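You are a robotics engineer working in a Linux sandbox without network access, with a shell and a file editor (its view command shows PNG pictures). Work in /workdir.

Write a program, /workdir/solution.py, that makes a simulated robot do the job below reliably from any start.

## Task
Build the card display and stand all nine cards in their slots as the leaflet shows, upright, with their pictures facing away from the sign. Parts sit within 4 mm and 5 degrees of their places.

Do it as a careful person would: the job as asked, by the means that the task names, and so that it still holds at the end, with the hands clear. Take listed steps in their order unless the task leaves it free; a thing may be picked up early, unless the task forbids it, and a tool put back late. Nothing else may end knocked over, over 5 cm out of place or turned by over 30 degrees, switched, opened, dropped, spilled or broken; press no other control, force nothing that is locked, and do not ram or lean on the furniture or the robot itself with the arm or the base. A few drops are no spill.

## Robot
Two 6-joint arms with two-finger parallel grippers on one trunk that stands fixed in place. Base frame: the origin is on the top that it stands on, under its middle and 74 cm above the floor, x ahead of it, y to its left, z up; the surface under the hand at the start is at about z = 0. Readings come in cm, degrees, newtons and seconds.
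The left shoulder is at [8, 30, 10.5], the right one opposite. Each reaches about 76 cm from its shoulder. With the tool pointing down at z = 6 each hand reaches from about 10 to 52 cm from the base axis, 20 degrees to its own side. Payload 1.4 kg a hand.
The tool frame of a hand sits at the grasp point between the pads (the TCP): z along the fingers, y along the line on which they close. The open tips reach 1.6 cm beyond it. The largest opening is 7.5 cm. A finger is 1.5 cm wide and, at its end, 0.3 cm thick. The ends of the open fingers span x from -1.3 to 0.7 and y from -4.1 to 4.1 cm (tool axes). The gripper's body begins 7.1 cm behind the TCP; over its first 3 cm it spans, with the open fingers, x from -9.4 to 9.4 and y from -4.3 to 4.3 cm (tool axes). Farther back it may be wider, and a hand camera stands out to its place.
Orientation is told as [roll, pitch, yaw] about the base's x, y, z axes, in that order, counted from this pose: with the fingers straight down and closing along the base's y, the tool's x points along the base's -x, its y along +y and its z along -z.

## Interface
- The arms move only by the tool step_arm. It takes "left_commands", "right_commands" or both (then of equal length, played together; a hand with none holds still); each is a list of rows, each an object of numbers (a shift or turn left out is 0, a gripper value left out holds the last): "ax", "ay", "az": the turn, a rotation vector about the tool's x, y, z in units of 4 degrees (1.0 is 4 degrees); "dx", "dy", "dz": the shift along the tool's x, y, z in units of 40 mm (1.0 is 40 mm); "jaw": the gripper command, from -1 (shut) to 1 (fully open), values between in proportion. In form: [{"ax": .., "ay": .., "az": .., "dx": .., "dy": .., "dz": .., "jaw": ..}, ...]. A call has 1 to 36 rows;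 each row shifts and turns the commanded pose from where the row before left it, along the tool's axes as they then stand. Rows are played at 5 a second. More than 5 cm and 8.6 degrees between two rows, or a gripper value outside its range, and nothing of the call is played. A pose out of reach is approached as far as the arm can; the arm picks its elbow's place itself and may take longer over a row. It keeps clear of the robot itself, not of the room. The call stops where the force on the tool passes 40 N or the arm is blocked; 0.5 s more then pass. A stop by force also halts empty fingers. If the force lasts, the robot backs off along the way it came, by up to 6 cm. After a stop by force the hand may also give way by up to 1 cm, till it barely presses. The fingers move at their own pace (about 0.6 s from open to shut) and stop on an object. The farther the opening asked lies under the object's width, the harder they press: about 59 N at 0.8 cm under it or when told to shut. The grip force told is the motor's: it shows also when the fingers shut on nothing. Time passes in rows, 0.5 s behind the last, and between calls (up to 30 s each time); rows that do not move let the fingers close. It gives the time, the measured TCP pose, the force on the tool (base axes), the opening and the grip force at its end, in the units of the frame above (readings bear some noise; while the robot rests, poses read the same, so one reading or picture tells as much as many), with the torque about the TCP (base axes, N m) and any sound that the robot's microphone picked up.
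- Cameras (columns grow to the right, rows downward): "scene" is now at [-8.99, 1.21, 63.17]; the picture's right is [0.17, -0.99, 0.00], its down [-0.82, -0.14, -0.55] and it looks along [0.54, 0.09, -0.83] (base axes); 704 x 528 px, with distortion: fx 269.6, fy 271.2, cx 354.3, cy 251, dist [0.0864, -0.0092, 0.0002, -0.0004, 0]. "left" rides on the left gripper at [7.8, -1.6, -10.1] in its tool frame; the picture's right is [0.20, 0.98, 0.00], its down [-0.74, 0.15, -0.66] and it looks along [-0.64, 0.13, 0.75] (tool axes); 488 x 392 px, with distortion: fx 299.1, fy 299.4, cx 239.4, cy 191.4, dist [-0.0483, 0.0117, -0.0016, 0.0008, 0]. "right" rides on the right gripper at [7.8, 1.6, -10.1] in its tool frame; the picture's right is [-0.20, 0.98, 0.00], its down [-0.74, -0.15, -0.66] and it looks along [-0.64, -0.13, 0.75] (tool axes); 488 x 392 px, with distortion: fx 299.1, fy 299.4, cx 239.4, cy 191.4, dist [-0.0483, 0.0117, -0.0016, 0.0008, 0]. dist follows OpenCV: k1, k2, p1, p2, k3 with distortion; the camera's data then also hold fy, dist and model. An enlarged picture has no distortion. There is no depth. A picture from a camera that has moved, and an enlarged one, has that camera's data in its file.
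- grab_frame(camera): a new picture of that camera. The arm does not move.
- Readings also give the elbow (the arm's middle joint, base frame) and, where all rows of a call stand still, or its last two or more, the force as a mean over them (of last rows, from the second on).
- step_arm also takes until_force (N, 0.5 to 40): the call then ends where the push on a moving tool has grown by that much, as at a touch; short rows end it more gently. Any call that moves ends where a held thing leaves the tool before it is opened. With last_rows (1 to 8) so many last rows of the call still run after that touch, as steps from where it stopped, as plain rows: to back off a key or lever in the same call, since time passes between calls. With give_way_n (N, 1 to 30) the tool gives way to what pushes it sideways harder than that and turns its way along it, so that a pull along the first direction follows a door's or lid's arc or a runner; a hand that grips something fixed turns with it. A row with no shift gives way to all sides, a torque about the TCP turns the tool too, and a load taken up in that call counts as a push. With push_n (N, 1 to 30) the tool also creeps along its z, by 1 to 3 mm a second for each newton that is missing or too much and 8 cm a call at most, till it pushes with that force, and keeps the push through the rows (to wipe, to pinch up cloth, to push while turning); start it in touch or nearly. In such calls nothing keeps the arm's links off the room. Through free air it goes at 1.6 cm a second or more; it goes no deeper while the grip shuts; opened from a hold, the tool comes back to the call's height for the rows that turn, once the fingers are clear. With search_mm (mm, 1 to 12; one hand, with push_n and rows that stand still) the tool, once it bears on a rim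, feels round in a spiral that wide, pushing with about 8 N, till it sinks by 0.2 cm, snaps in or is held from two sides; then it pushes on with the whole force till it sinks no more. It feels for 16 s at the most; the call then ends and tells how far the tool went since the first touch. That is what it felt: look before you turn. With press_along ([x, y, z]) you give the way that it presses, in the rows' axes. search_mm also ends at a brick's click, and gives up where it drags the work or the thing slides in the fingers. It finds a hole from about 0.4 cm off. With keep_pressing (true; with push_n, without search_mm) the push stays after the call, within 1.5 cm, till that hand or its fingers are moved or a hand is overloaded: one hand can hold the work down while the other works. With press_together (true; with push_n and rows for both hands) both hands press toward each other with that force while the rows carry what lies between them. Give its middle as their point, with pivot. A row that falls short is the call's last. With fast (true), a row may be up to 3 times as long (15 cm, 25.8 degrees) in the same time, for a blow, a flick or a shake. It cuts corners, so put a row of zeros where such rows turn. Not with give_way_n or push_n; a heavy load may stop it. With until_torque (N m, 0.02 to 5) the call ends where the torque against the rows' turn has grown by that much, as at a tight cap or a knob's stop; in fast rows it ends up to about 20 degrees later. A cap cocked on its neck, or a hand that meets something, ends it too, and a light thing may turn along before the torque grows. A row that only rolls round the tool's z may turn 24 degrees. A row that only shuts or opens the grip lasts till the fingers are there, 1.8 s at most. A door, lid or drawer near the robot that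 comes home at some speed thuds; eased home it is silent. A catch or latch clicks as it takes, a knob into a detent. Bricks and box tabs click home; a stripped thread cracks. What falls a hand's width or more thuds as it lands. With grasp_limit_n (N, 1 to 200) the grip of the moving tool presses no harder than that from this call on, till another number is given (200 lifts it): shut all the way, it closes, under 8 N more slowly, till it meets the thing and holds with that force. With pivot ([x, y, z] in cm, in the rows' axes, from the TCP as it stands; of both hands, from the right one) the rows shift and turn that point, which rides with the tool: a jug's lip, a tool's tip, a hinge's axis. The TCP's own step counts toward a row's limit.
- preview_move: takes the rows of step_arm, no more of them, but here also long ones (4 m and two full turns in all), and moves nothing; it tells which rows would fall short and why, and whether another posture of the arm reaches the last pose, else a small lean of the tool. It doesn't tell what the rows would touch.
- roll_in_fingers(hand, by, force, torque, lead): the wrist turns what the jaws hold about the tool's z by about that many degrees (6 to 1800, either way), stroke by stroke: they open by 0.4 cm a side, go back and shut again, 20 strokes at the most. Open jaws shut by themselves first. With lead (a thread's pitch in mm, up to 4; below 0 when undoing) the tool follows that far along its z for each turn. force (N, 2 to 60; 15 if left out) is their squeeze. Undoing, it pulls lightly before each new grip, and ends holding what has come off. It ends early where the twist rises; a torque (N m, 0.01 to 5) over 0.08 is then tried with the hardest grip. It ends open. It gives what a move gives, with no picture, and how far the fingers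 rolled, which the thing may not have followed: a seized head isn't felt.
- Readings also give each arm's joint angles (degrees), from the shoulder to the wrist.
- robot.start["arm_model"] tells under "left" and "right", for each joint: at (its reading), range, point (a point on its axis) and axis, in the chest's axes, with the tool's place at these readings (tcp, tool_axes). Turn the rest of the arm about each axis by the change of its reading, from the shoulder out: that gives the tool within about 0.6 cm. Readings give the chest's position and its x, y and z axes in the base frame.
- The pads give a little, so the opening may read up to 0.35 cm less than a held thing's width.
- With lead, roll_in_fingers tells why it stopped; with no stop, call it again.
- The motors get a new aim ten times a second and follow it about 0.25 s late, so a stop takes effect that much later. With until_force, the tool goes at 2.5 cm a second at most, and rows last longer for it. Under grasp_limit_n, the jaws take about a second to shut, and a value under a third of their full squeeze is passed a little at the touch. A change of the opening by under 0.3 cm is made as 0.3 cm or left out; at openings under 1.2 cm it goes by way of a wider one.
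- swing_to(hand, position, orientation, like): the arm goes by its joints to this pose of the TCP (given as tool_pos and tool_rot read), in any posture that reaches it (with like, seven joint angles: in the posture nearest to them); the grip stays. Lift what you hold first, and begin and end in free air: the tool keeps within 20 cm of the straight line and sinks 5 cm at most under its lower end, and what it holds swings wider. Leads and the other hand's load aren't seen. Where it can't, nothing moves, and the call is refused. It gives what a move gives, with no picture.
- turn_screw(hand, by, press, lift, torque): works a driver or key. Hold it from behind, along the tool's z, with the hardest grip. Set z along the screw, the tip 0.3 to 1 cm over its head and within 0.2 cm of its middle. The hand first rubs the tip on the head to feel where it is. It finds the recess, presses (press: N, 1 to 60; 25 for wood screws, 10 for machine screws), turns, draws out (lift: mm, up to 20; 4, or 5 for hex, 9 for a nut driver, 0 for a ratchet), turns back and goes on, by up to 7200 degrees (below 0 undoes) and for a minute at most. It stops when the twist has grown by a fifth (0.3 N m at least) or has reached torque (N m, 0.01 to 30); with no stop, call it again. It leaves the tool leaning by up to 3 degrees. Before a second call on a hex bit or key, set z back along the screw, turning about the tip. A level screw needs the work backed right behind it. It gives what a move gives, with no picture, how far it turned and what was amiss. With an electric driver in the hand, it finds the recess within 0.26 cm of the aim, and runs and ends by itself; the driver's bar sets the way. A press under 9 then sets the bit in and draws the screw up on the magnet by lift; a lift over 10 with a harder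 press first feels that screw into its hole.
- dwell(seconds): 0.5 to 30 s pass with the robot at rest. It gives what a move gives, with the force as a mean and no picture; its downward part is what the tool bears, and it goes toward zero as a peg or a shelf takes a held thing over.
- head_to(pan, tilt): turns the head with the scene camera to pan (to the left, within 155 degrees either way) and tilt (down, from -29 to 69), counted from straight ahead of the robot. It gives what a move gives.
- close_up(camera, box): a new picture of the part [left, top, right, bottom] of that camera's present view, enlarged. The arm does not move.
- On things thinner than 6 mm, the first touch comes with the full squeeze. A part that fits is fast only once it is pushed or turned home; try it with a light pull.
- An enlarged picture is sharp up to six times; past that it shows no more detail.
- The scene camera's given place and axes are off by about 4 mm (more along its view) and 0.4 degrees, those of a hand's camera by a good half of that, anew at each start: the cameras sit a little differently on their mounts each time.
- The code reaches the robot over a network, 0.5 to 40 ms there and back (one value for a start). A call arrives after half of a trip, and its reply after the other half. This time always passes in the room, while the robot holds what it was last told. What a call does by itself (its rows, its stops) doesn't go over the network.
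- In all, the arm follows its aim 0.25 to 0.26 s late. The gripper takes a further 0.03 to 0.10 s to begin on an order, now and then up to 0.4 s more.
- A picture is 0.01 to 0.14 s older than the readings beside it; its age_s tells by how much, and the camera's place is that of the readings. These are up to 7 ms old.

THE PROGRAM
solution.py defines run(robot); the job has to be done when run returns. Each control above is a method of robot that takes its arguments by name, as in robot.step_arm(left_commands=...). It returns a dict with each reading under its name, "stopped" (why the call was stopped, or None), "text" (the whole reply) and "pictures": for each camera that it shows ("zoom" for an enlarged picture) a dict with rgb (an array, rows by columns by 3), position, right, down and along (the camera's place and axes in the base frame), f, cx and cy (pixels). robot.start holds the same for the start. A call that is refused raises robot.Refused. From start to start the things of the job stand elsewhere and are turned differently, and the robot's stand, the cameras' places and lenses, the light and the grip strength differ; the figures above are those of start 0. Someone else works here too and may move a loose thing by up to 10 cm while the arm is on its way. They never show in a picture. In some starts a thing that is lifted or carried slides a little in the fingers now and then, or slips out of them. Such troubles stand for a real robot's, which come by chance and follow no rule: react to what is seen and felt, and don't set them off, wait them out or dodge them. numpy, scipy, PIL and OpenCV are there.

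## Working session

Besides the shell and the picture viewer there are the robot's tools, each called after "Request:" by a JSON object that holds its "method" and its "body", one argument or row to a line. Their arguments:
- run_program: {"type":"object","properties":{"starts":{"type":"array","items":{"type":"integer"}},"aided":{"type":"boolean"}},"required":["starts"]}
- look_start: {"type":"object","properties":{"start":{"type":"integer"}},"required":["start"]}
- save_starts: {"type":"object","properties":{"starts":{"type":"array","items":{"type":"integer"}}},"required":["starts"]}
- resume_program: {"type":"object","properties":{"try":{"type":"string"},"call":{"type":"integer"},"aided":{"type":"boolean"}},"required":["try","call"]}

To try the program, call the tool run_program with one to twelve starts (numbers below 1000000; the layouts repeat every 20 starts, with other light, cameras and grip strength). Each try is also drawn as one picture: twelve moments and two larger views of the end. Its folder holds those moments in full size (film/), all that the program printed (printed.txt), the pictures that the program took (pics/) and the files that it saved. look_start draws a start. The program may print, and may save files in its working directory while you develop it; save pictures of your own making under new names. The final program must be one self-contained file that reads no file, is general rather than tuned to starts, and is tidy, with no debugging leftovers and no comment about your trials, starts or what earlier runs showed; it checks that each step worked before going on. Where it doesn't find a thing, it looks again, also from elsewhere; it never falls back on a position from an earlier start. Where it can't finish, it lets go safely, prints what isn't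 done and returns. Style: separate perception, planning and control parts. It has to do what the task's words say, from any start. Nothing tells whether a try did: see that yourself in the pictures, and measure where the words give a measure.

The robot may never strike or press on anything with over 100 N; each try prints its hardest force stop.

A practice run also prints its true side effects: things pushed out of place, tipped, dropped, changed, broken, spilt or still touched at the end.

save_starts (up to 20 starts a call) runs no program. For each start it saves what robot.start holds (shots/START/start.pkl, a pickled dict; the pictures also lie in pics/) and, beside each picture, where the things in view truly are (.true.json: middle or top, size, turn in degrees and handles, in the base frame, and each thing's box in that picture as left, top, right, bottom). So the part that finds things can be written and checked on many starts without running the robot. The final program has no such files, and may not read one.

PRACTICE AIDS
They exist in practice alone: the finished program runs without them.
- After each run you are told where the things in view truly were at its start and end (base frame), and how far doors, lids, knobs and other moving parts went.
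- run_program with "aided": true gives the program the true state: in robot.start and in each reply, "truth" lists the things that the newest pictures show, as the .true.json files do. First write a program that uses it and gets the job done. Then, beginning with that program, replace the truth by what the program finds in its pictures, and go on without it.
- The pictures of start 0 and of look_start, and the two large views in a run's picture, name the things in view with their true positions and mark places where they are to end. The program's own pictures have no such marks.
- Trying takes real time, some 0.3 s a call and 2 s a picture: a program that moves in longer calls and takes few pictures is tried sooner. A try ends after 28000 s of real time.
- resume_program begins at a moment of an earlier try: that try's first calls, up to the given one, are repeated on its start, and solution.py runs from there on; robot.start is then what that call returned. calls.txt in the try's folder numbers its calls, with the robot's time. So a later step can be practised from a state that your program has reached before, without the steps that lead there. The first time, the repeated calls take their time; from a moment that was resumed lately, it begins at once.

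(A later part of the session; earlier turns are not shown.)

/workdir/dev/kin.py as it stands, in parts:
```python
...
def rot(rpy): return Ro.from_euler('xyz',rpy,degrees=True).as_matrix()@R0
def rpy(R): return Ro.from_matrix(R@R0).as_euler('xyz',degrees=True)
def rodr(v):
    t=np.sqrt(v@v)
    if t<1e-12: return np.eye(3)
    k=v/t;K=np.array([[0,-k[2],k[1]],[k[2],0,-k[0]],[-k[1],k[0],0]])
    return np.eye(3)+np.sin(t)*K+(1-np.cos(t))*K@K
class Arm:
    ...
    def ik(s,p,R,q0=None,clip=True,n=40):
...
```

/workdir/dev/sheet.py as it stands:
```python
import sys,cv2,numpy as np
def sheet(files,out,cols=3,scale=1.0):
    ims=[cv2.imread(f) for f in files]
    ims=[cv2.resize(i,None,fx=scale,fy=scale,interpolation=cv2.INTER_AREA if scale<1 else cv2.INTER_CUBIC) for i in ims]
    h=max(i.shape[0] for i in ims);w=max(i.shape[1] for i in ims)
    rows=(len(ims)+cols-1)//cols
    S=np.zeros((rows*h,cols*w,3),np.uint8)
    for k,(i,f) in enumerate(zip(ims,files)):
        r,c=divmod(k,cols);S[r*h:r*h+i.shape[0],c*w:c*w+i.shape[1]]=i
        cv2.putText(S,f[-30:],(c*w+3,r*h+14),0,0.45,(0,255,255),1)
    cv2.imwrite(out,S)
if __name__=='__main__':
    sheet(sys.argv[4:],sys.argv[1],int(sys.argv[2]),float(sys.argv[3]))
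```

Request:
{"method": "run_program", "body": {
  "starts": [9,10],
  "aided": true
}}

```text
start 9: the program ran to its end; ended at 4 s after 9 calls; force stops 0; side effects: none; picture: runs/006_start9/film.png
truly, at the start (base frame, cm): display base middle [46.9, -6.6, 2.5], turned 58.0 degrees; stepped side middle [23.1, 22.0, 6.2], turned 138.0 degrees; sign post middle [11.5, 8.5, 10.5], turned 138.0 degrees; stepped side middle [20.2, 24.7, 6.2], turned 138.0 degrees; sign post middle [11.5, 14.7, 10.5], turned 138.0 degrees; display sign middle [62.1, -22.3, 2.8], turned -143.0 degrees; card shelf middle [73.7, -37.6, 1.3], turned -143.0 degrees; red tree card middle [25.7, 14.9, 5.0], turned 138.0 degrees; blue star card middle [30.4, 7.0, 5.0], turned 138.0 degrees; yellow bauble card middle [18.4, 6.9, 5.0], turned 138.0 degrees; card shelf middle [69.7, -32.3, 1.3], turned -143.0 degrees; green heart card middle [37.6, 15.1, 5.0], turned 138.0 degrees; pink snowman card middle [29.3, 19.0, 5.0], turned 138.0 degrees; purple wreath card middle [34.0, 11.1, 5.0], turned 138.0 degrees; card shelf middle [65.7, -27.1, 1.3], turned -143.0 degrees; orange gift card middle [26.8, 3.0, 5.0], turned 138.0 degrees
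truly, at the end (base frame, cm): display base middle [46.9, -6.6, 2.5], turned 58.0 degrees; stepped side middle [23.1, 22.0, 6.2], turned 138.0 degrees; sign post middle [11.5, 8.5, 10.5], turned 138.0 degrees; stepped side middle [20.2, 24.7, 6.2], turned 138.0 degrees; sign post middle [11.5, 14.7, 10.5], turned 138.0 degrees; display sign middle [62.1, -22.3, 2.8], turned -143.0 degrees; card shelf middle [73.7, -37.6, 1.3], turned -143.0 degrees; red tree card middle [25.7, 14.9, 5.0], turned 138.0 degrees; blue star card middle [30.4, 7.0, 5.0], turned 138.0 degrees; yellow bauble card middle [18.4, 6.9, 5.0], turned 138.0 degrees; card shelf middle [69.7, -32.3, 1.3], turned -143.0 degrees; green heart card middle [37.6, 15.1, 5.0], turned 138.0 degrees; pink snowman card middle [29.3, 19.0, 5.0], turned 138.0 degrees; purple wreath card middle [34.0, 11.1, 5.0], turned 138.0 degrees; card shelf middle [65.7, -27.1, 1.3], turned -143.0 degrees; orange gift card middle [26.8, 3.0, 5.0], turned 138.0 degrees

start 10: the program ran to its end; ended at 4 s after 9 calls; force stops 0; side effects: none; picture: runs/006_start10/film.png
truly, at the start (base frame, cm): display base middle [42.6, -9.6, 2.5], turned 130.0 degrees; stepped side middle [22.6, 22.3, 6.2], turned 135.0 degrees; sign post middle [10.3, 9.4, 10.5], turned 135.0 degrees; stepped side middle [19.7, 25.1, 6.2], turned 135.0 degrees; sign post middle [10.5, 15.6, 10.5], turned 135.0 degrees; display sign middle [61.5, -22.4, 2.8], turned -142.0 degrees; card shelf middle [73.4, -37.5, 1.3], turned -142.0 degrees; red tree card middle [24.7, 15.1, 5.0], turned 135.0 degrees; blue star card middle [29.1, 7.0, 5.0], turned 135.0 degrees; yellow bauble card middle [17.1, 7.5, 5.0], turned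 135.0 degrees; card shelf middle [69.3, -32.3, 1.3], turned -142.0 degrees; green heart card middle [36.7, 14.6, 5.0], turned 135.0 degrees; pink snowman card middle [28.6, 18.9, 5.0], turned 135.0 degrees; purple wreath card middle [32.9, 10.8, 5.0], turned 135.0 degrees; card shelf middle [65.2, -27.1, 1.3], turned -142.0 degrees; orange gift card middle [25.2, 3.2, 5.0], turned 135.0 degrees
truly, at the end (base frame, cm): display base middle [42.6, -9.6, 2.5], turned 130.0 degrees; stepped side middle [22.6, 22.3, 6.2], turned 135.0 degrees; sign post middle [10.3, 9.4, 10.5], turned 135.0 degrees; stepped side middle [19.7, 25.1, 6.2], turned 135.0 degrees; sign post middle [10.5, 15.6, 10.5], turned 135.0 degrees; display sign middle [61.5, -22.4, 2.8], turned -142.0 degrees; card shelf middle [73.4, -37.5, 1.3], turned -142.0 degrees; red tree card middle [24.7, 15.1, 5.0], turned 135.0 degrees; blue star card middle [29.1, 7.0, 5.0], turned 135.0 degrees; yellow bauble card middle [17.1, 7.5, 5.0], turned 135.0 degrees; card shelf middle [69.3, -32.3, 1.3], turned -142.0 degrees; green heart card middle [36.7, 14.6, 5.0], turned 135.0 degrees; pink snowman card middle [28.6, 18.9, 5.0], turned 135.0 degrees; purple wreath card middle [32.9, 10.8, 5.0], turned 135.0 degrees; card shelf middle [65.2, -27.1, 1.3], turned -142.0 degrees; orange gift card middle [25.2, 3.2, 5.0], turned 135.0 degrees
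```

```bash
cd /workdir; python3 dev/sheet.py view/a.png 3 0.95 runs/006_start9/pics/*zoom.png runs/006_start10/pics/*zoom.png
```

```text
(no output)
```

View /workdir/view/a.png

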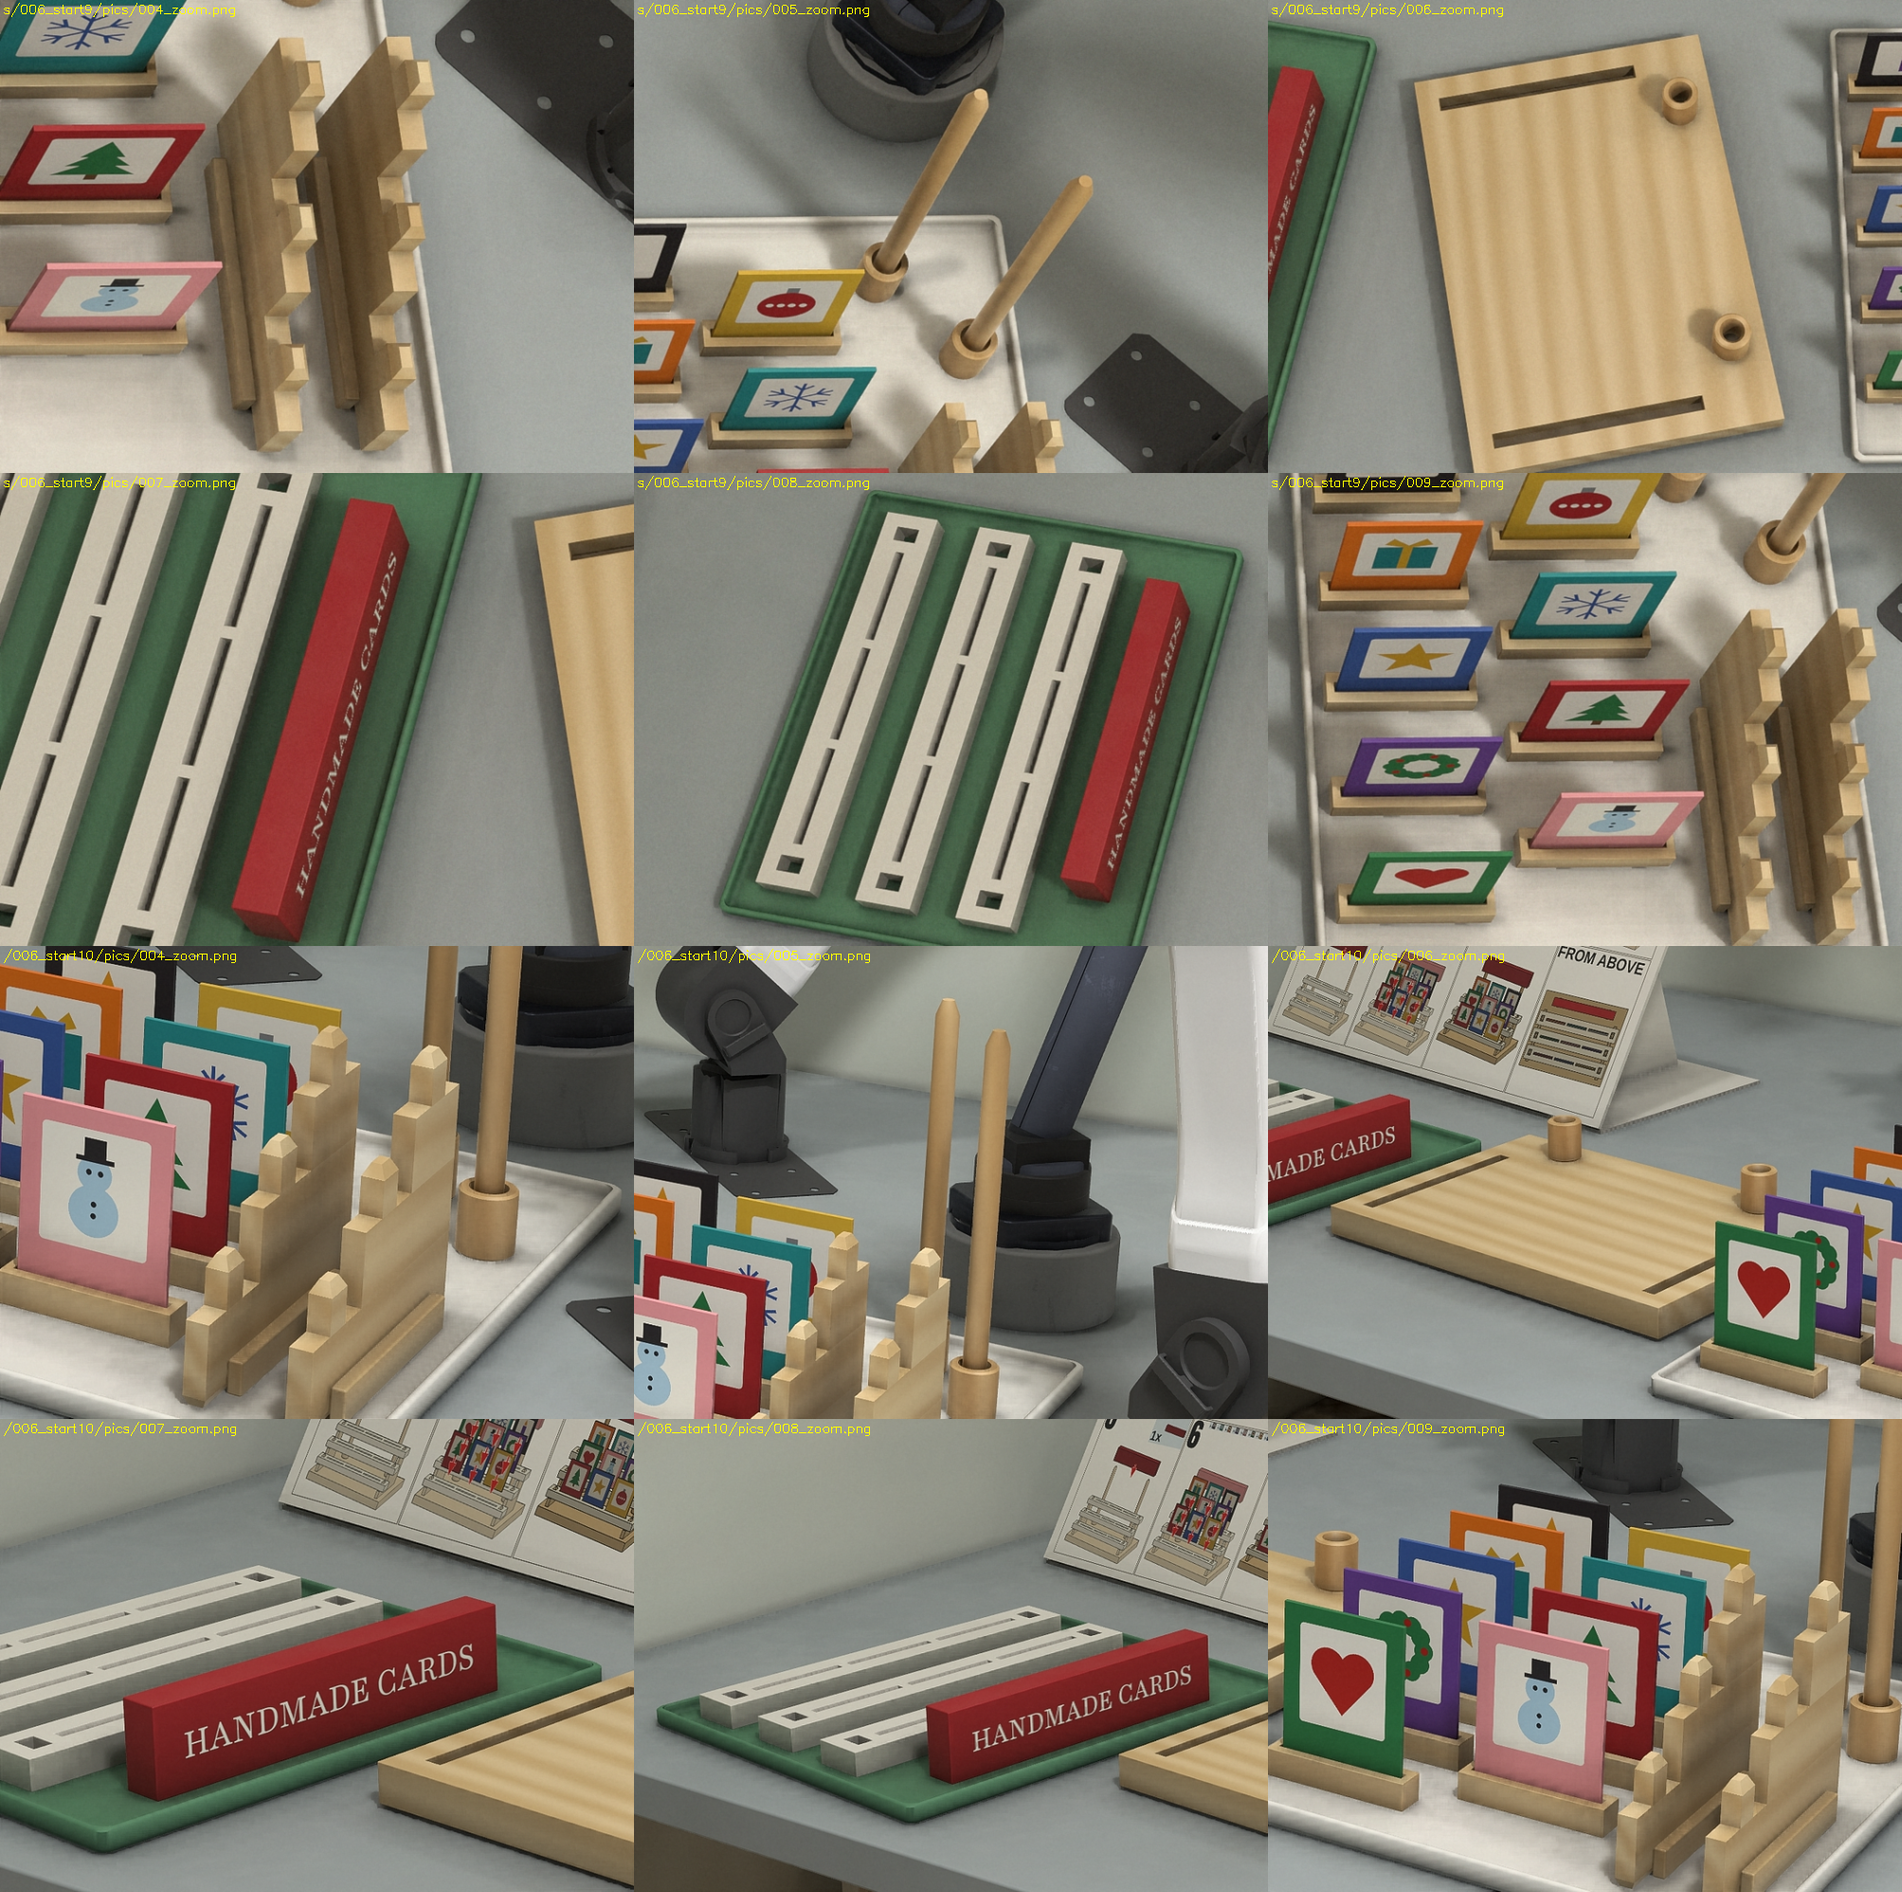

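```bash
cd /workdir; cat > dev/rect.py <<'E'
import json,cv2,numpy as np
def load(f):
    c=json.load(open(f.replace('.png','.json')))
    c={k:(np.array(v) if isinstance(v,list) else v) for k,v in c.items()}
    c['rgb']=cv2.imread(f)[:,:,::-1].copy(); return c
def proj(c,P):
    d=P-c['position'];z=d@c['along']
    return np.stack([c['cx']+c['f']*(d@c['right'])/z,c['cy']+c['f']*(d@c['down'])/z],-1)
def rect(c,o,ex,ey,xr,yr,s=40,grid=True):
    xs=np.arange(xr[0]*s,xr[1]*s)/s; ys=np.arange(yr[1]*s,yr[0]*s,-1)/s
    X,Y=np.meshgrid(xs,ys); P=np.array(o)+X[...,None]*np.array(ex)+Y[...,None]*np.array(ey)
    uv=proj(c,P).astype(np.float32)
    im=cv2.remap(c['rgb'][:,:,::-1],uv[...,0],uv[...,1],cv2.INTER_CUBIC).copy()
    if grid:
        for x in range(int(np.ceil(xr[0])),int(xr[1])+1):
            u=int((x-xr[0])*s); cv2.putText(im,str(x),(u-5,12),0,0.4,(255,0,0),1)
            for y in range(int(np.ceil(yr[0])),int(yr[1])+1):
                v=int((yr[1]-y)*s); cv2.circle(im,(u,v),1,(255,0,0),-1); cv2.putText(im,str(y),(0,v+4),0,0.4,(255,0,0),1)
    return im
def axes(yaw):
    a=np.radians(yaw);return np.array([np.cos(a),np.sin(a),0]),np.array([-np.sin(a),np.cos(a),0])
E
python3 - <<'E'
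import sys;sys.path.insert(0,'dev')
from rect import *
c=load('runs/006_start9/pics/006_zoom.png')
ex,ey=axes(58)
a=rect(c,[46.9,-6.6,2.0],ex,ey,(-16,16),(-12,12),40)
c=load('runs/006_start9/pics/008_zoom.png')
ex,ey=axes(-143)
b=rect(c,[69.7,-32.3,2.1],ex,ey,(-16,16),(-4,4),40)
cv2.imwrite('view/a.png',np.vstack([a,b]))
c=load('runs/006_start10/pics/004_zoom.png')
ex,ey=axes(135)
a=rect(c,np.array([19.7,25.1,0.5])+.45*ex,ey,[0,0,1],(-8,8),(-1,13),50)
c=load('runs/006_start10/pics/009_zoom.png')
b=rect(c,np.array([36.7,14.6,0.7])-.12*ey,ex,[0,0,1],(-5,5),(-2,12),50)
cv2.imwrite('view/b.png',np.hstack([a,b]))
E
```

```text
(no output)
```

View /workdir/view/a.png

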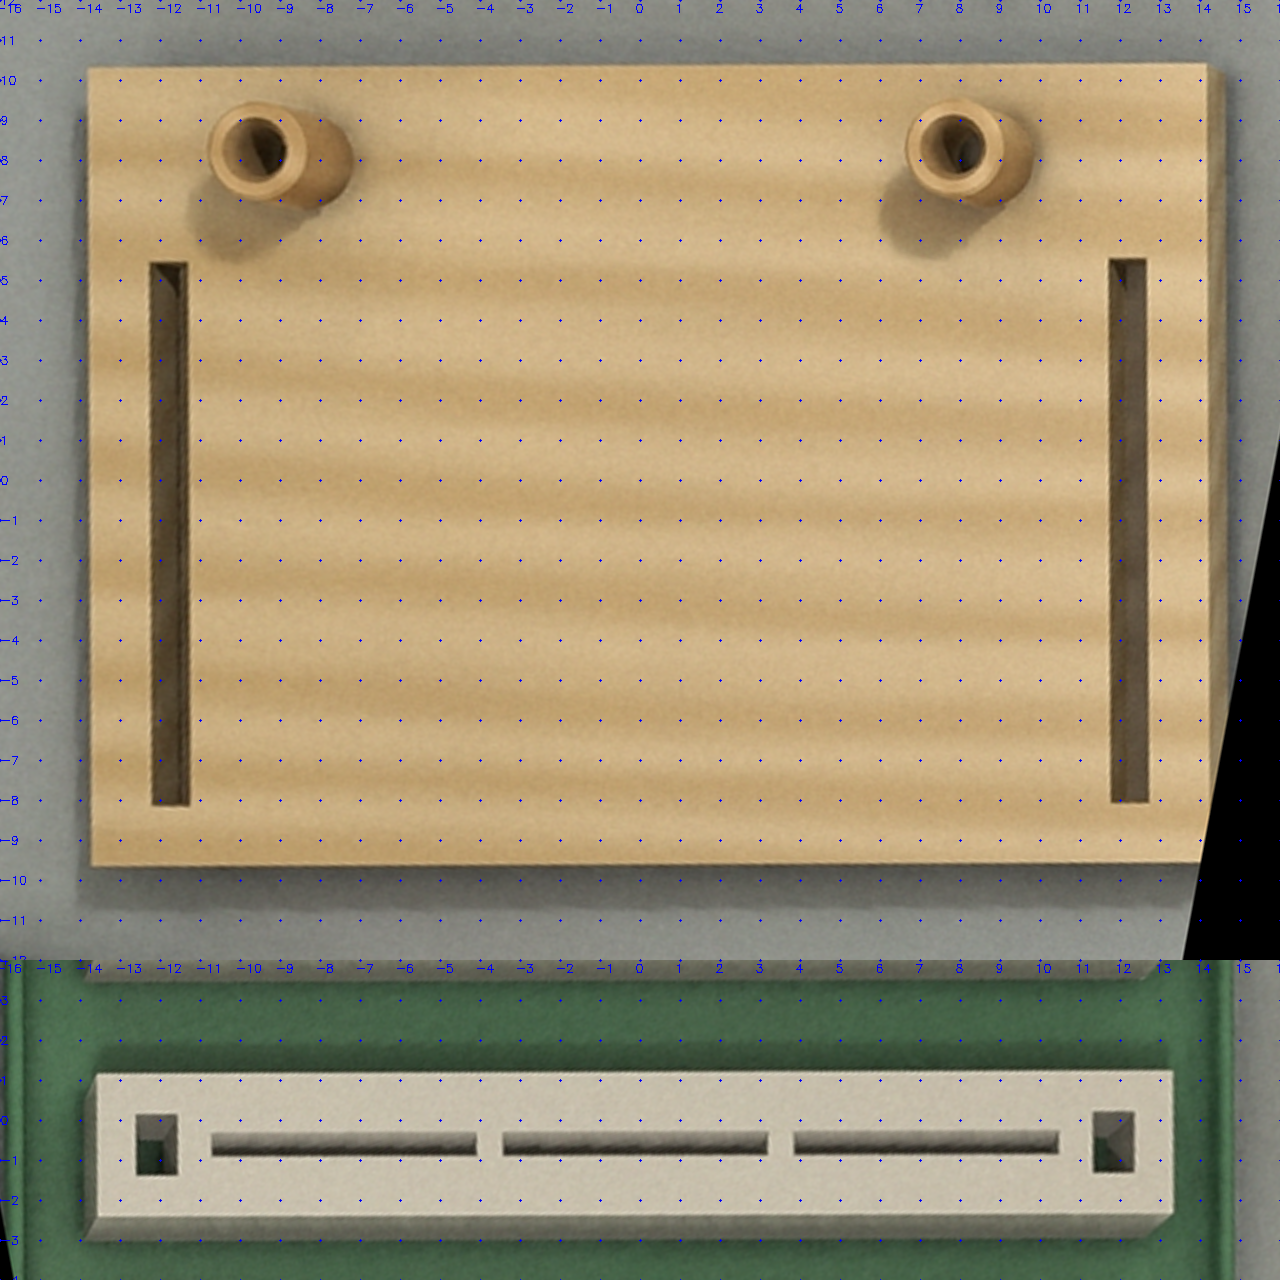

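View /workdir/view/b.png

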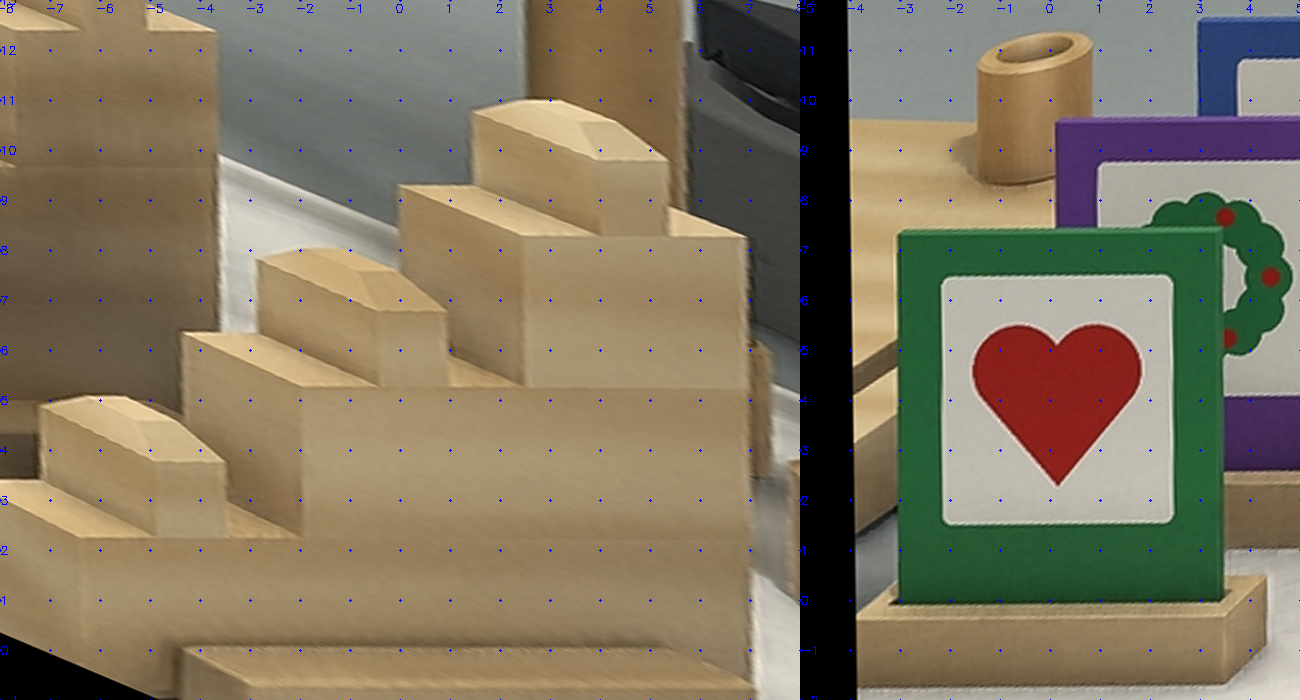

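```bash
cd /workdir; cp dev/kin.py solution.py; cat >> solution.py <<'E'
import pickle
def tilted(yaw,t,roll=0,side=0): return rodr(np.array([0,0,np.radians(yaw)]))@rot([0,-t,0])@rodr(np.array([np.radians(side),0,0]))@rodr(np.array([0,0,np.radians(roll)]))
def strip(r): return {k:(v if k!='pictures' else {c:{a:b for a,b in p.items() if a!='rgb'} for c,p in v.items()}) for k,v in r.items()}
def run(robot):
    T=robot.start['truth']; log=[('start',None,strip(robot.start))]
    B=np.array([t['centre'] for t in T if t['name']=='display base'][0]); B[2]=2
    rng=np.random.default_rng(0)
    def call(n,**k):
        r=getattr(robot,n)(**k); log.append((n,k,strip(r))); return r
    call('swing_to',hand='left',position=[25,40,30],orientation=list(rpy(tilted(20,45))))
    for hand in ('right','left'):
        a=Arm(robot.start,hand); n=0
        sgn=1 if hand=='left' else -1
        cam=np.array([7.8,-1.6*sgn,-10.1]); along=np.array([-.64,.13*sgn,.75])
        yaw0=np.degrees(np.arctan2(B[1]-30*sgn,B[0]-6))
        while n<22:
            R=tilted(yaw0+rng.uniform(-40,40),rng.uniform(-10,70),rng.uniform(-110,110),rng.uniform(-35,35))
            d=rng.uniform(24,36)
            p=B+rng.uniform(-2,2,3)-R@(along*d+cam)
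            if p[2]<13 or (R@along)[2]>-0.5 or (p+R@cam)[2]<17: continue
            q,e=a.ik(p,R)
            if e>.05 or np.min(np.minimum(q-a.rng[:,0],a.rng[:,1]-q))<6: continue
            try: call('swing_to',hand=hand,position=[float(x) for x in p],orientation=[float(x) for x in rpy(R)])
            except robot.Refused as ex: print(ex); continue
            call('dwell',seconds=0.5)
            call('grab_frame',camera=hand); n+=1
        # small steps
        p=B+[0,0,12];R=tilted(yaw0,20)
        call('swing_to',hand=hand,position=[float(x) for x in p],orientation=[float(x) for x in rpy(R)])
        call('dwell',seconds=0.5);call('grab_frame',camera=hand)
        for key,s in (('dx',.05),('dy',.05),('dz',.05),('az',.25)):
            for sg in [1]*4+[-1]*8+[1]*4:
                r=call('step_arm',**{hand+'_commands':[{key:s*sg},{}]})
                if hand=='right': call('grab_frame',camera=hand)
        call('swing_to',hand=hand,position=[20,30*sgn,30],orientation=list(rpy(tilted(0,45))))
    call('grab_frame',camera='scene')
    pickle.dump(log,open('log.pkl','wb'))
E
```

```text
(no output)
```

Request:
{"method": "run_program", "body": {
  "starts": [9],
  "aided": true
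}}

```text
start 9: the program crashed; ended at 170 s after 266 calls; force stops 0; side effects: none; picture: runs/007_start9/film.png
truly, at the start (base frame, cm): display base middle [46.9, -6.6, 2.5], turned 58.0 degrees; stepped side middle [23.1, 22.0, 6.2], turned 138.0 degrees; sign post middle [11.5, 8.5, 10.5], turned 138.0 degrees; stepped side middle [20.2, 24.7, 6.2], turned 138.0 degrees; sign post middle [11.5, 14.7, 10.5], turned 138.0 degrees; display sign middle [62.1, -22.3, 2.8], turned -143.0 degrees; card shelf middle [73.7, -37.6, 1.3], turned -143.0 degrees; red tree card middle [25.7, 14.9, 5.0], turned 138.0 degrees; blue star card middle [30.4, 7.0, 5.0], turned 138.0 degrees; yellow bauble card middle [18.4, 6.9, 5.0], turned 138.0 degrees; card shelf middle [69.7, -32.3, 1.3], turned -143.0 degrees; green heart card middle [37.6, 15.1, 5.0], turned 138.0 degrees; pink snowman card middle [29.3, 19.0, 5.0], turned 138.0 degrees; purple wreath card middle [34.0, 11.1, 5.0], turned 138.0 degrees; card shelf middle [65.7, -27.1, 1.3], turned -143.0 degrees; orange gift card middle [26.8, 3.0, 5.0], turned 138.0 degrees
truly, at the end (base frame, cm): display base middle [46.9, -6.6, 2.5], turned 58.0 degrees; stepped side middle [22.6, 21.3, 6.2], turned 135.0 degrees; sign post middle [10.3, 8.4, 10.5], turned 135.0 degrees; stepped side middle [19.8, 24.1, 6.2], turned 135.0 degrees; sign post middle [10.6, 14.6, 10.5], turned 135.0 degrees; display sign middle [62.1, -22.3, 2.8], turned -143.0 degrees; card shelf middle [73.7, -37.6, 1.3], turned -143.0 degrees; red tree card middle [24.6, 13.8, 4.9], turned 135.0 degrees; blue star card middle [28.9, 5.7, 4.9], turned 135.0 degrees; yellow bauble card middle [16.9, 6.2, 4.9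], turned 135.0 degrees; card shelf middle [69.7, -32.3, 1.3], turned -143.0 degrees; green heart card middle [36.8, 13.6, 5.0], turned 135.0 degrees; pink snowman card middle [28.3, 17.7, 4.9], turned 135.0 degrees; purple wreath card middle [33.2, 10.1, 4.9], turned 135.0 degrees; card shelf middle [65.7, -27.1, 1.3], turned -143.0 degrees; orange gift card middle [25.0, 1.9, 4.9], turned 135.0 degrees
Traceback (most recent call last):
  File "solution.py", line 66, in run
    call('swing_to',hand=hand,position=[float(x) for x in p],orientation=[float(x) for x in rpy(R)])
    ~~~~^^^^^^^^^^^^^^^^^^^^^^^^^^^^^^^^^^^^^^^^^^^^^^^^^^^^^^^^^^^^^^^^^^^^^^^^^^^^^^^^^^^^^^^^^^^^
  File "solution.py", line 46, in call
    r=getattr(robot,n)(**k); log.append((n,k,strip(r))); return r
Refused: it found no way there; nothing moved
```

```bash
cd /workdir; python3 dev/sheet.py view/a.png 5 0.75 $(ls runs/007_start9/pics/*_right.png | sed -n 2,11p) $(ls runs/007_start9/pics/*_left.png | sed -n 2,11p); ls runs/007_start9/pics/*png | wc -l; grep -n "swing" runs/007_start9/calls.txt | wc -l
```

```text
112
47
```

View /workdir/view/a.png

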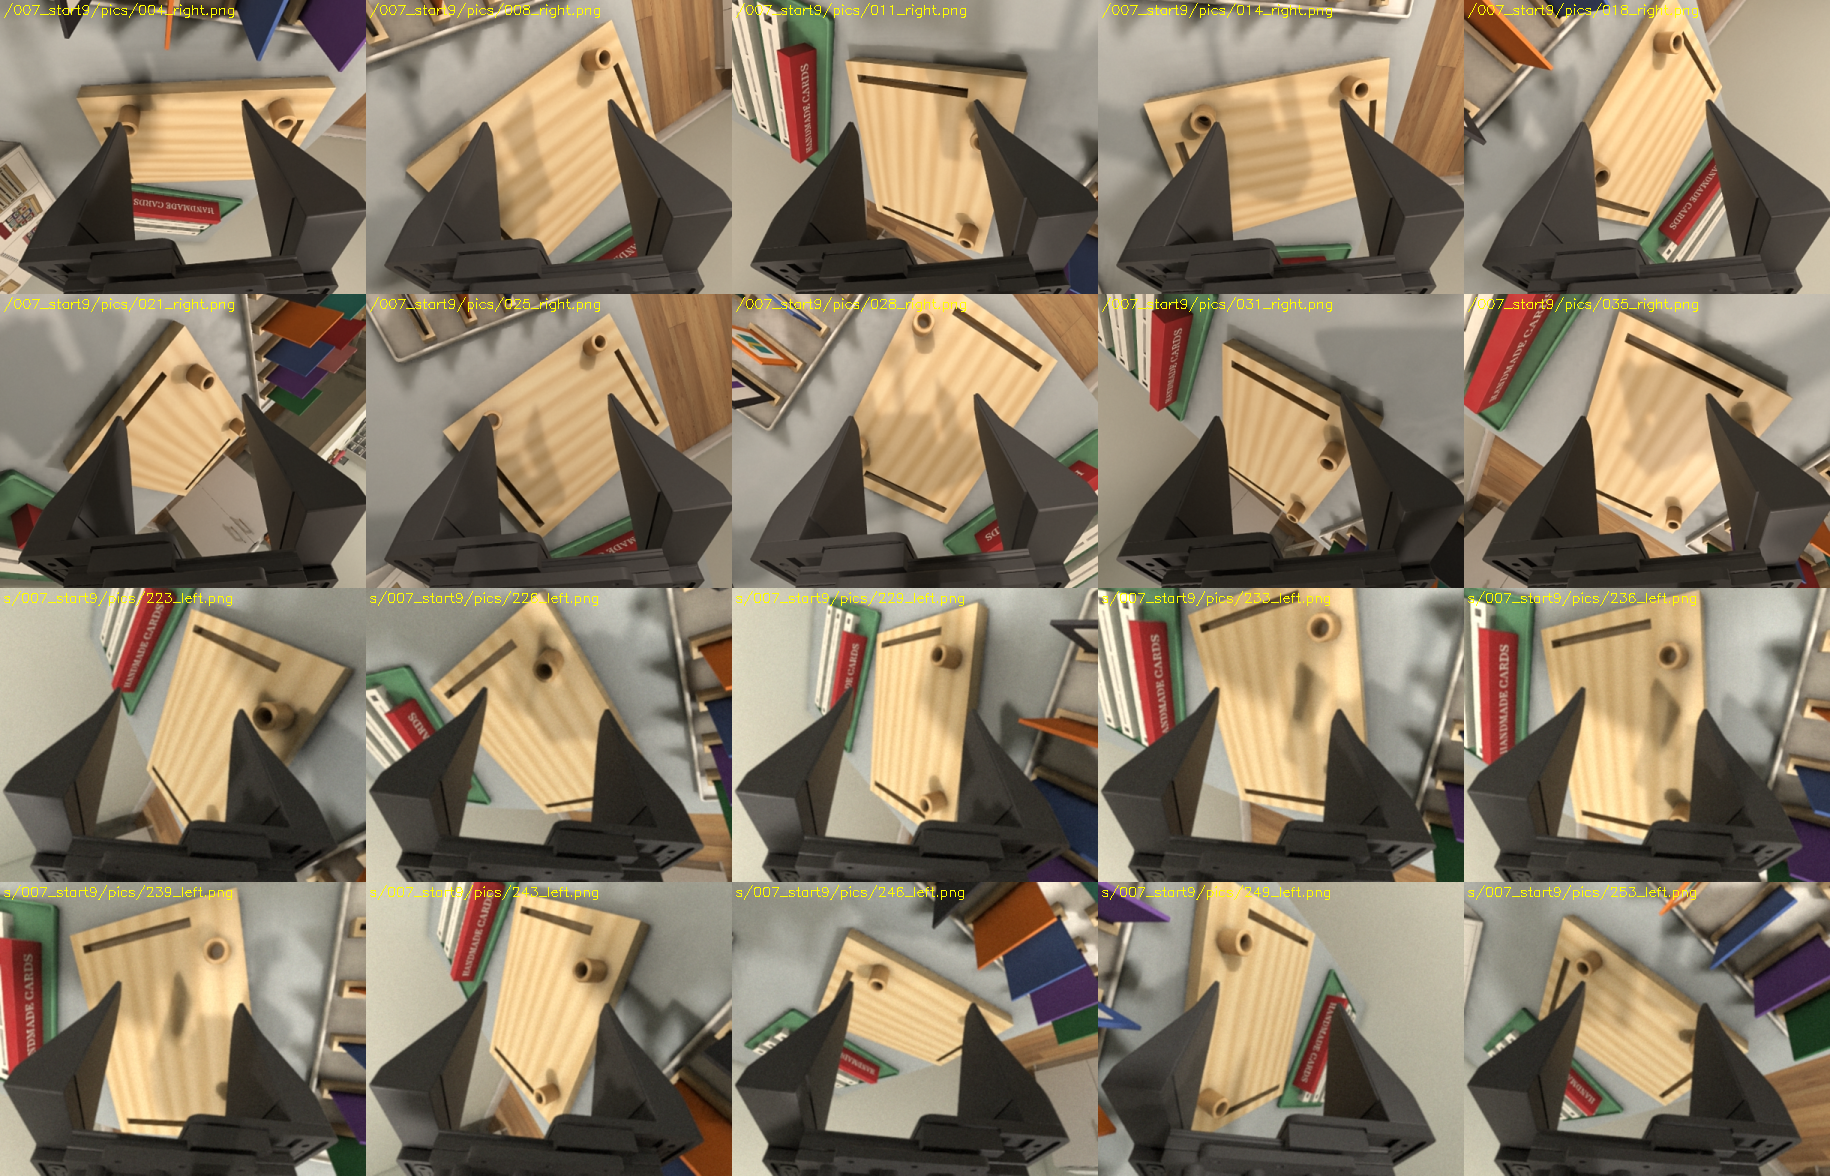

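View /workdir/runs/007_start9/film.png

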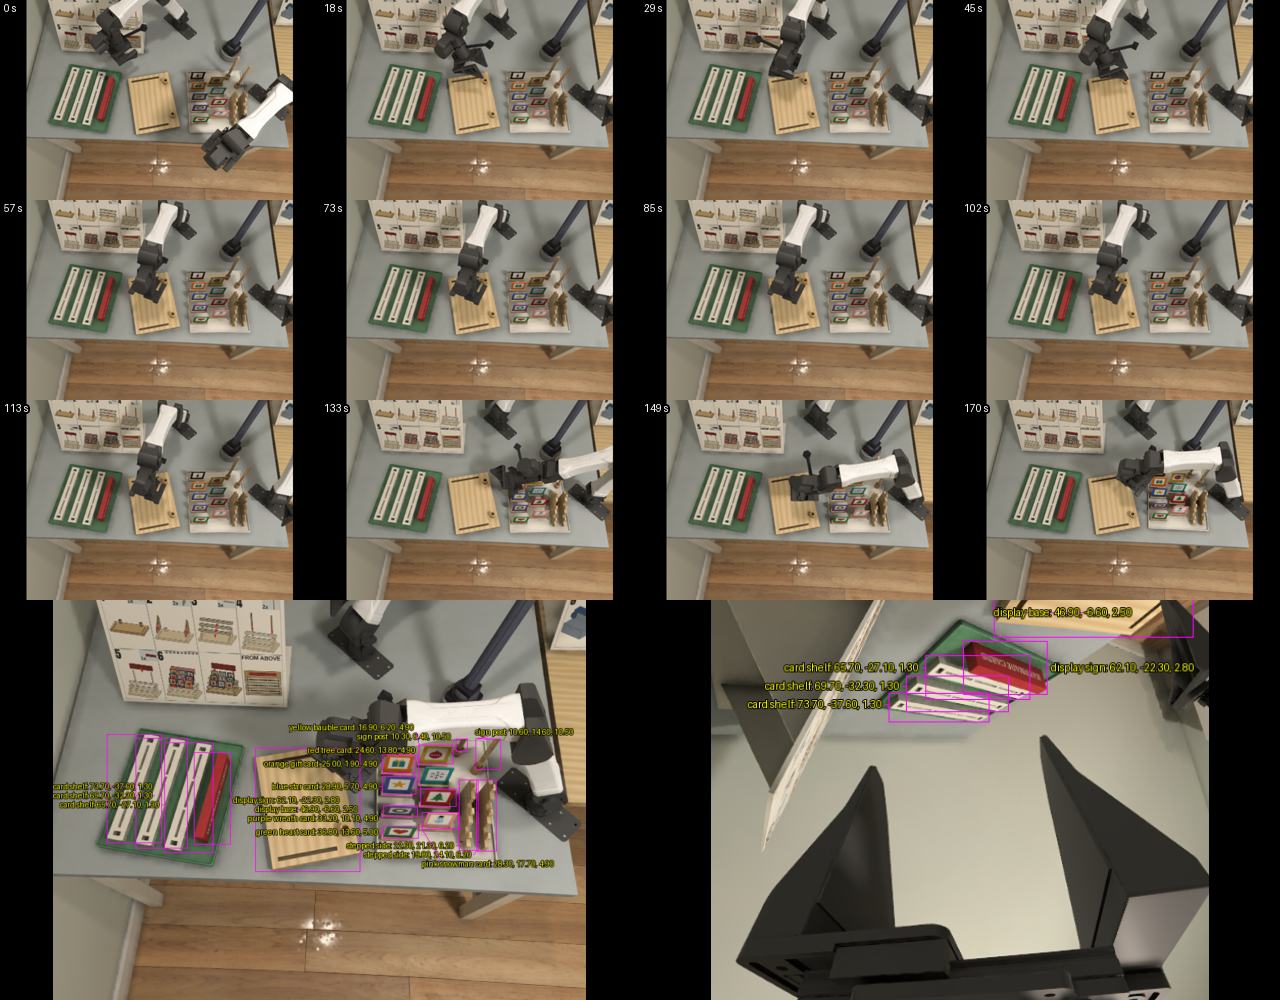

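```bash
cd /workdir; cp dev/kin.py solution.py; cat >> solution.py <<'E'
import pickle
def tilted(yaw,t,roll=0,side=0): return rodr(np.array([0,0,np.radians(yaw)]))@rot([0,-t,0])@rodr(np.array([np.radians(side),0,0]))@rodr(np.array([0,0,np.radians(roll)]))
def strip(r): return {k:(v if k!='pictures' else {c:{a:b for a,b in p.items() if a!='rgb'} for c,p in v.items()}) for k,v in r.items()}
def proj(c,P):
    d=np.array(P)-c['position'];z=d@c['along']
    return c['cx']+c['f']*(d@c['right'])/z,c['cy']+c['f']*(d@c['down'])/z,c['f']/z
def run(robot):
    log=[]
    c=robot.start['pictures']['scene']
    def shot(P,w):
        u,v,s=proj(c,P); h=w*s/2
        return robot.close_up(camera='scene',box=[int(max(0,u-h)),int(max(0,v-.75*h)),int(min(704,u+h)),int(min(528,v+.75*h))])
    for roll,jaw in ((0,1),(90,1),(90,-1),(0,-1)):
        robot.swing_to(hand='left',position=[45,45,30],orientation=[float(x) for x in rpy(tilted(15,75,roll))])
        r=robot.step_arm(left_commands=[{'jaw':jaw}]*4)
        z=shot(np.array(r['left_tool_pos'])-10*rot(r['left_tool_rot'])[:,2],45)
        log.append((strip(r),strip(z)))
        robot.grab_frame(camera='left');robot.grab_frame(camera='right')
    r=robot.step_arm(right_commands=[{'jaw':-1}]*4);robot.grab_frame(camera='right')
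    shot([20,35,22],80)
    pickle.dump(log,open('log.pkl','wb'))
E
```

```text
(no output)
```

Request:
{"method": "run_program", "body": {
  "starts": [6]
}}

```text
start 6: the program ran to its end; ended at 13 s after 23 calls; force stops 0; side effects: none; picture: runs/008_start6/film.png
truly, at the start (base frame, cm): display base middle [46.1, -7.5, 2.5], turned 125.0 degrees; stepped side middle [22.6, 22.3, 6.2], turned 135.0 degrees; sign post middle [10.3, 9.4, 10.5], turned 135.0 degrees; stepped side middle [19.7, 25.1, 6.2], turned 135.0 degrees; sign post middle [10.5, 15.6, 10.5], turned 135.0 degrees; display sign middle [62.5, -23.4, 2.8], turned -142.0 degrees; card shelf middle [74.4, -38.5, 1.3], turned -142.0 degrees; red tree card middle [24.7, 15.1, 5.0], turned 135.0 degrees; blue star card middle [29.1, 7.0, 5.0], turned 135.0 degrees; yellow bauble card middle [17.1, 7.5, 5.0], turned 135.0 degrees; card shelf middle [70.3, -33.3, 1.3], turned -142.0 degrees; green heart card middle [36.7, 14.6, 5.0], turned 135.0 degrees; pink snowman card middle [28.6, 18.9, 5.0], turned 135.0 degrees; purple wreath card middle [32.9, 10.8, 5.0], turned 135.0 degrees; card shelf middle [66.2, -28.1, 1.3], turned -142.0 degrees; orange gift card middle [25.2, 3.2, 5.0], turned 135.0 degrees
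truly, at the end (base frame, cm): display base middle [46.1, -7.5, 2.5], turned 125.0 degrees; stepped side middle [22.6, 22.3, 6.2], turned 135.0 degrees; sign post middle [10.3, 9.4, 10.5], turned 135.0 degrees; stepped side middle [19.7, 25.1, 6.2], turned 135.0 degrees; sign post middle [10.5, 15.6, 10.5], turned 135.0 degrees; display sign middle [62.5, -23.4, 2.8], turned -142.0 degrees; card shelf middle [74.4, -38.5, 1.3], turned -142.0 degrees; red tree card middle [24.7, 15.1, 5.0], turned 135.0 degrees; blue star card middle [29.1, 7.0, 5.0], turned 135.0 degrees; yellow bauble card middle [17.1, 7.5, 5.0], turned 135.0 degrees; card shelf middle [70.3, -33.3, 1.3], turned -142.0 degrees; green heart card middle [36.7, 14.6, 5.0], turned 135.0 degrees; pink snowman card middle [28.6, 18.9, 5.0], turned 135.0 degrees; purple wreath card middle [32.9, 10.8, 5.0], turned 135.0 degrees; card shelf middle [66.2, -28.1, 1.3], turned -142.0 degrees; orange gift card middle [25.2, 3.2, 5.0], turned 135.0 degrees
```

```bash
cd /workdir; python3 - <<'E'
import sys,glob,pickle;sys.path.insert(0,'dev')
from rect import *
from kin import *
log=pickle.load(open('runs/008_start6/log.pkl','rb'))
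fs=sorted(glob.glob('runs/008_start6/pics/*zoom.png'))
ims=[]
for (r,z),f,k in zip(log,fs,range(4)):
    c=load(f);p=np.array(r['left_tool_pos']);R=rot(r['left_tool_rot'])
    ims.append(rect(c,p,R[:,2],-R[:,0] if k in(0,3) else R[:,1],(-30,5),(-16,10),26))
cv2.imwrite('view/a.png',np.vstack([np.hstack(ims[:2]),np.hstack(ims[2:])]))
E
```

```text
(no output)
```

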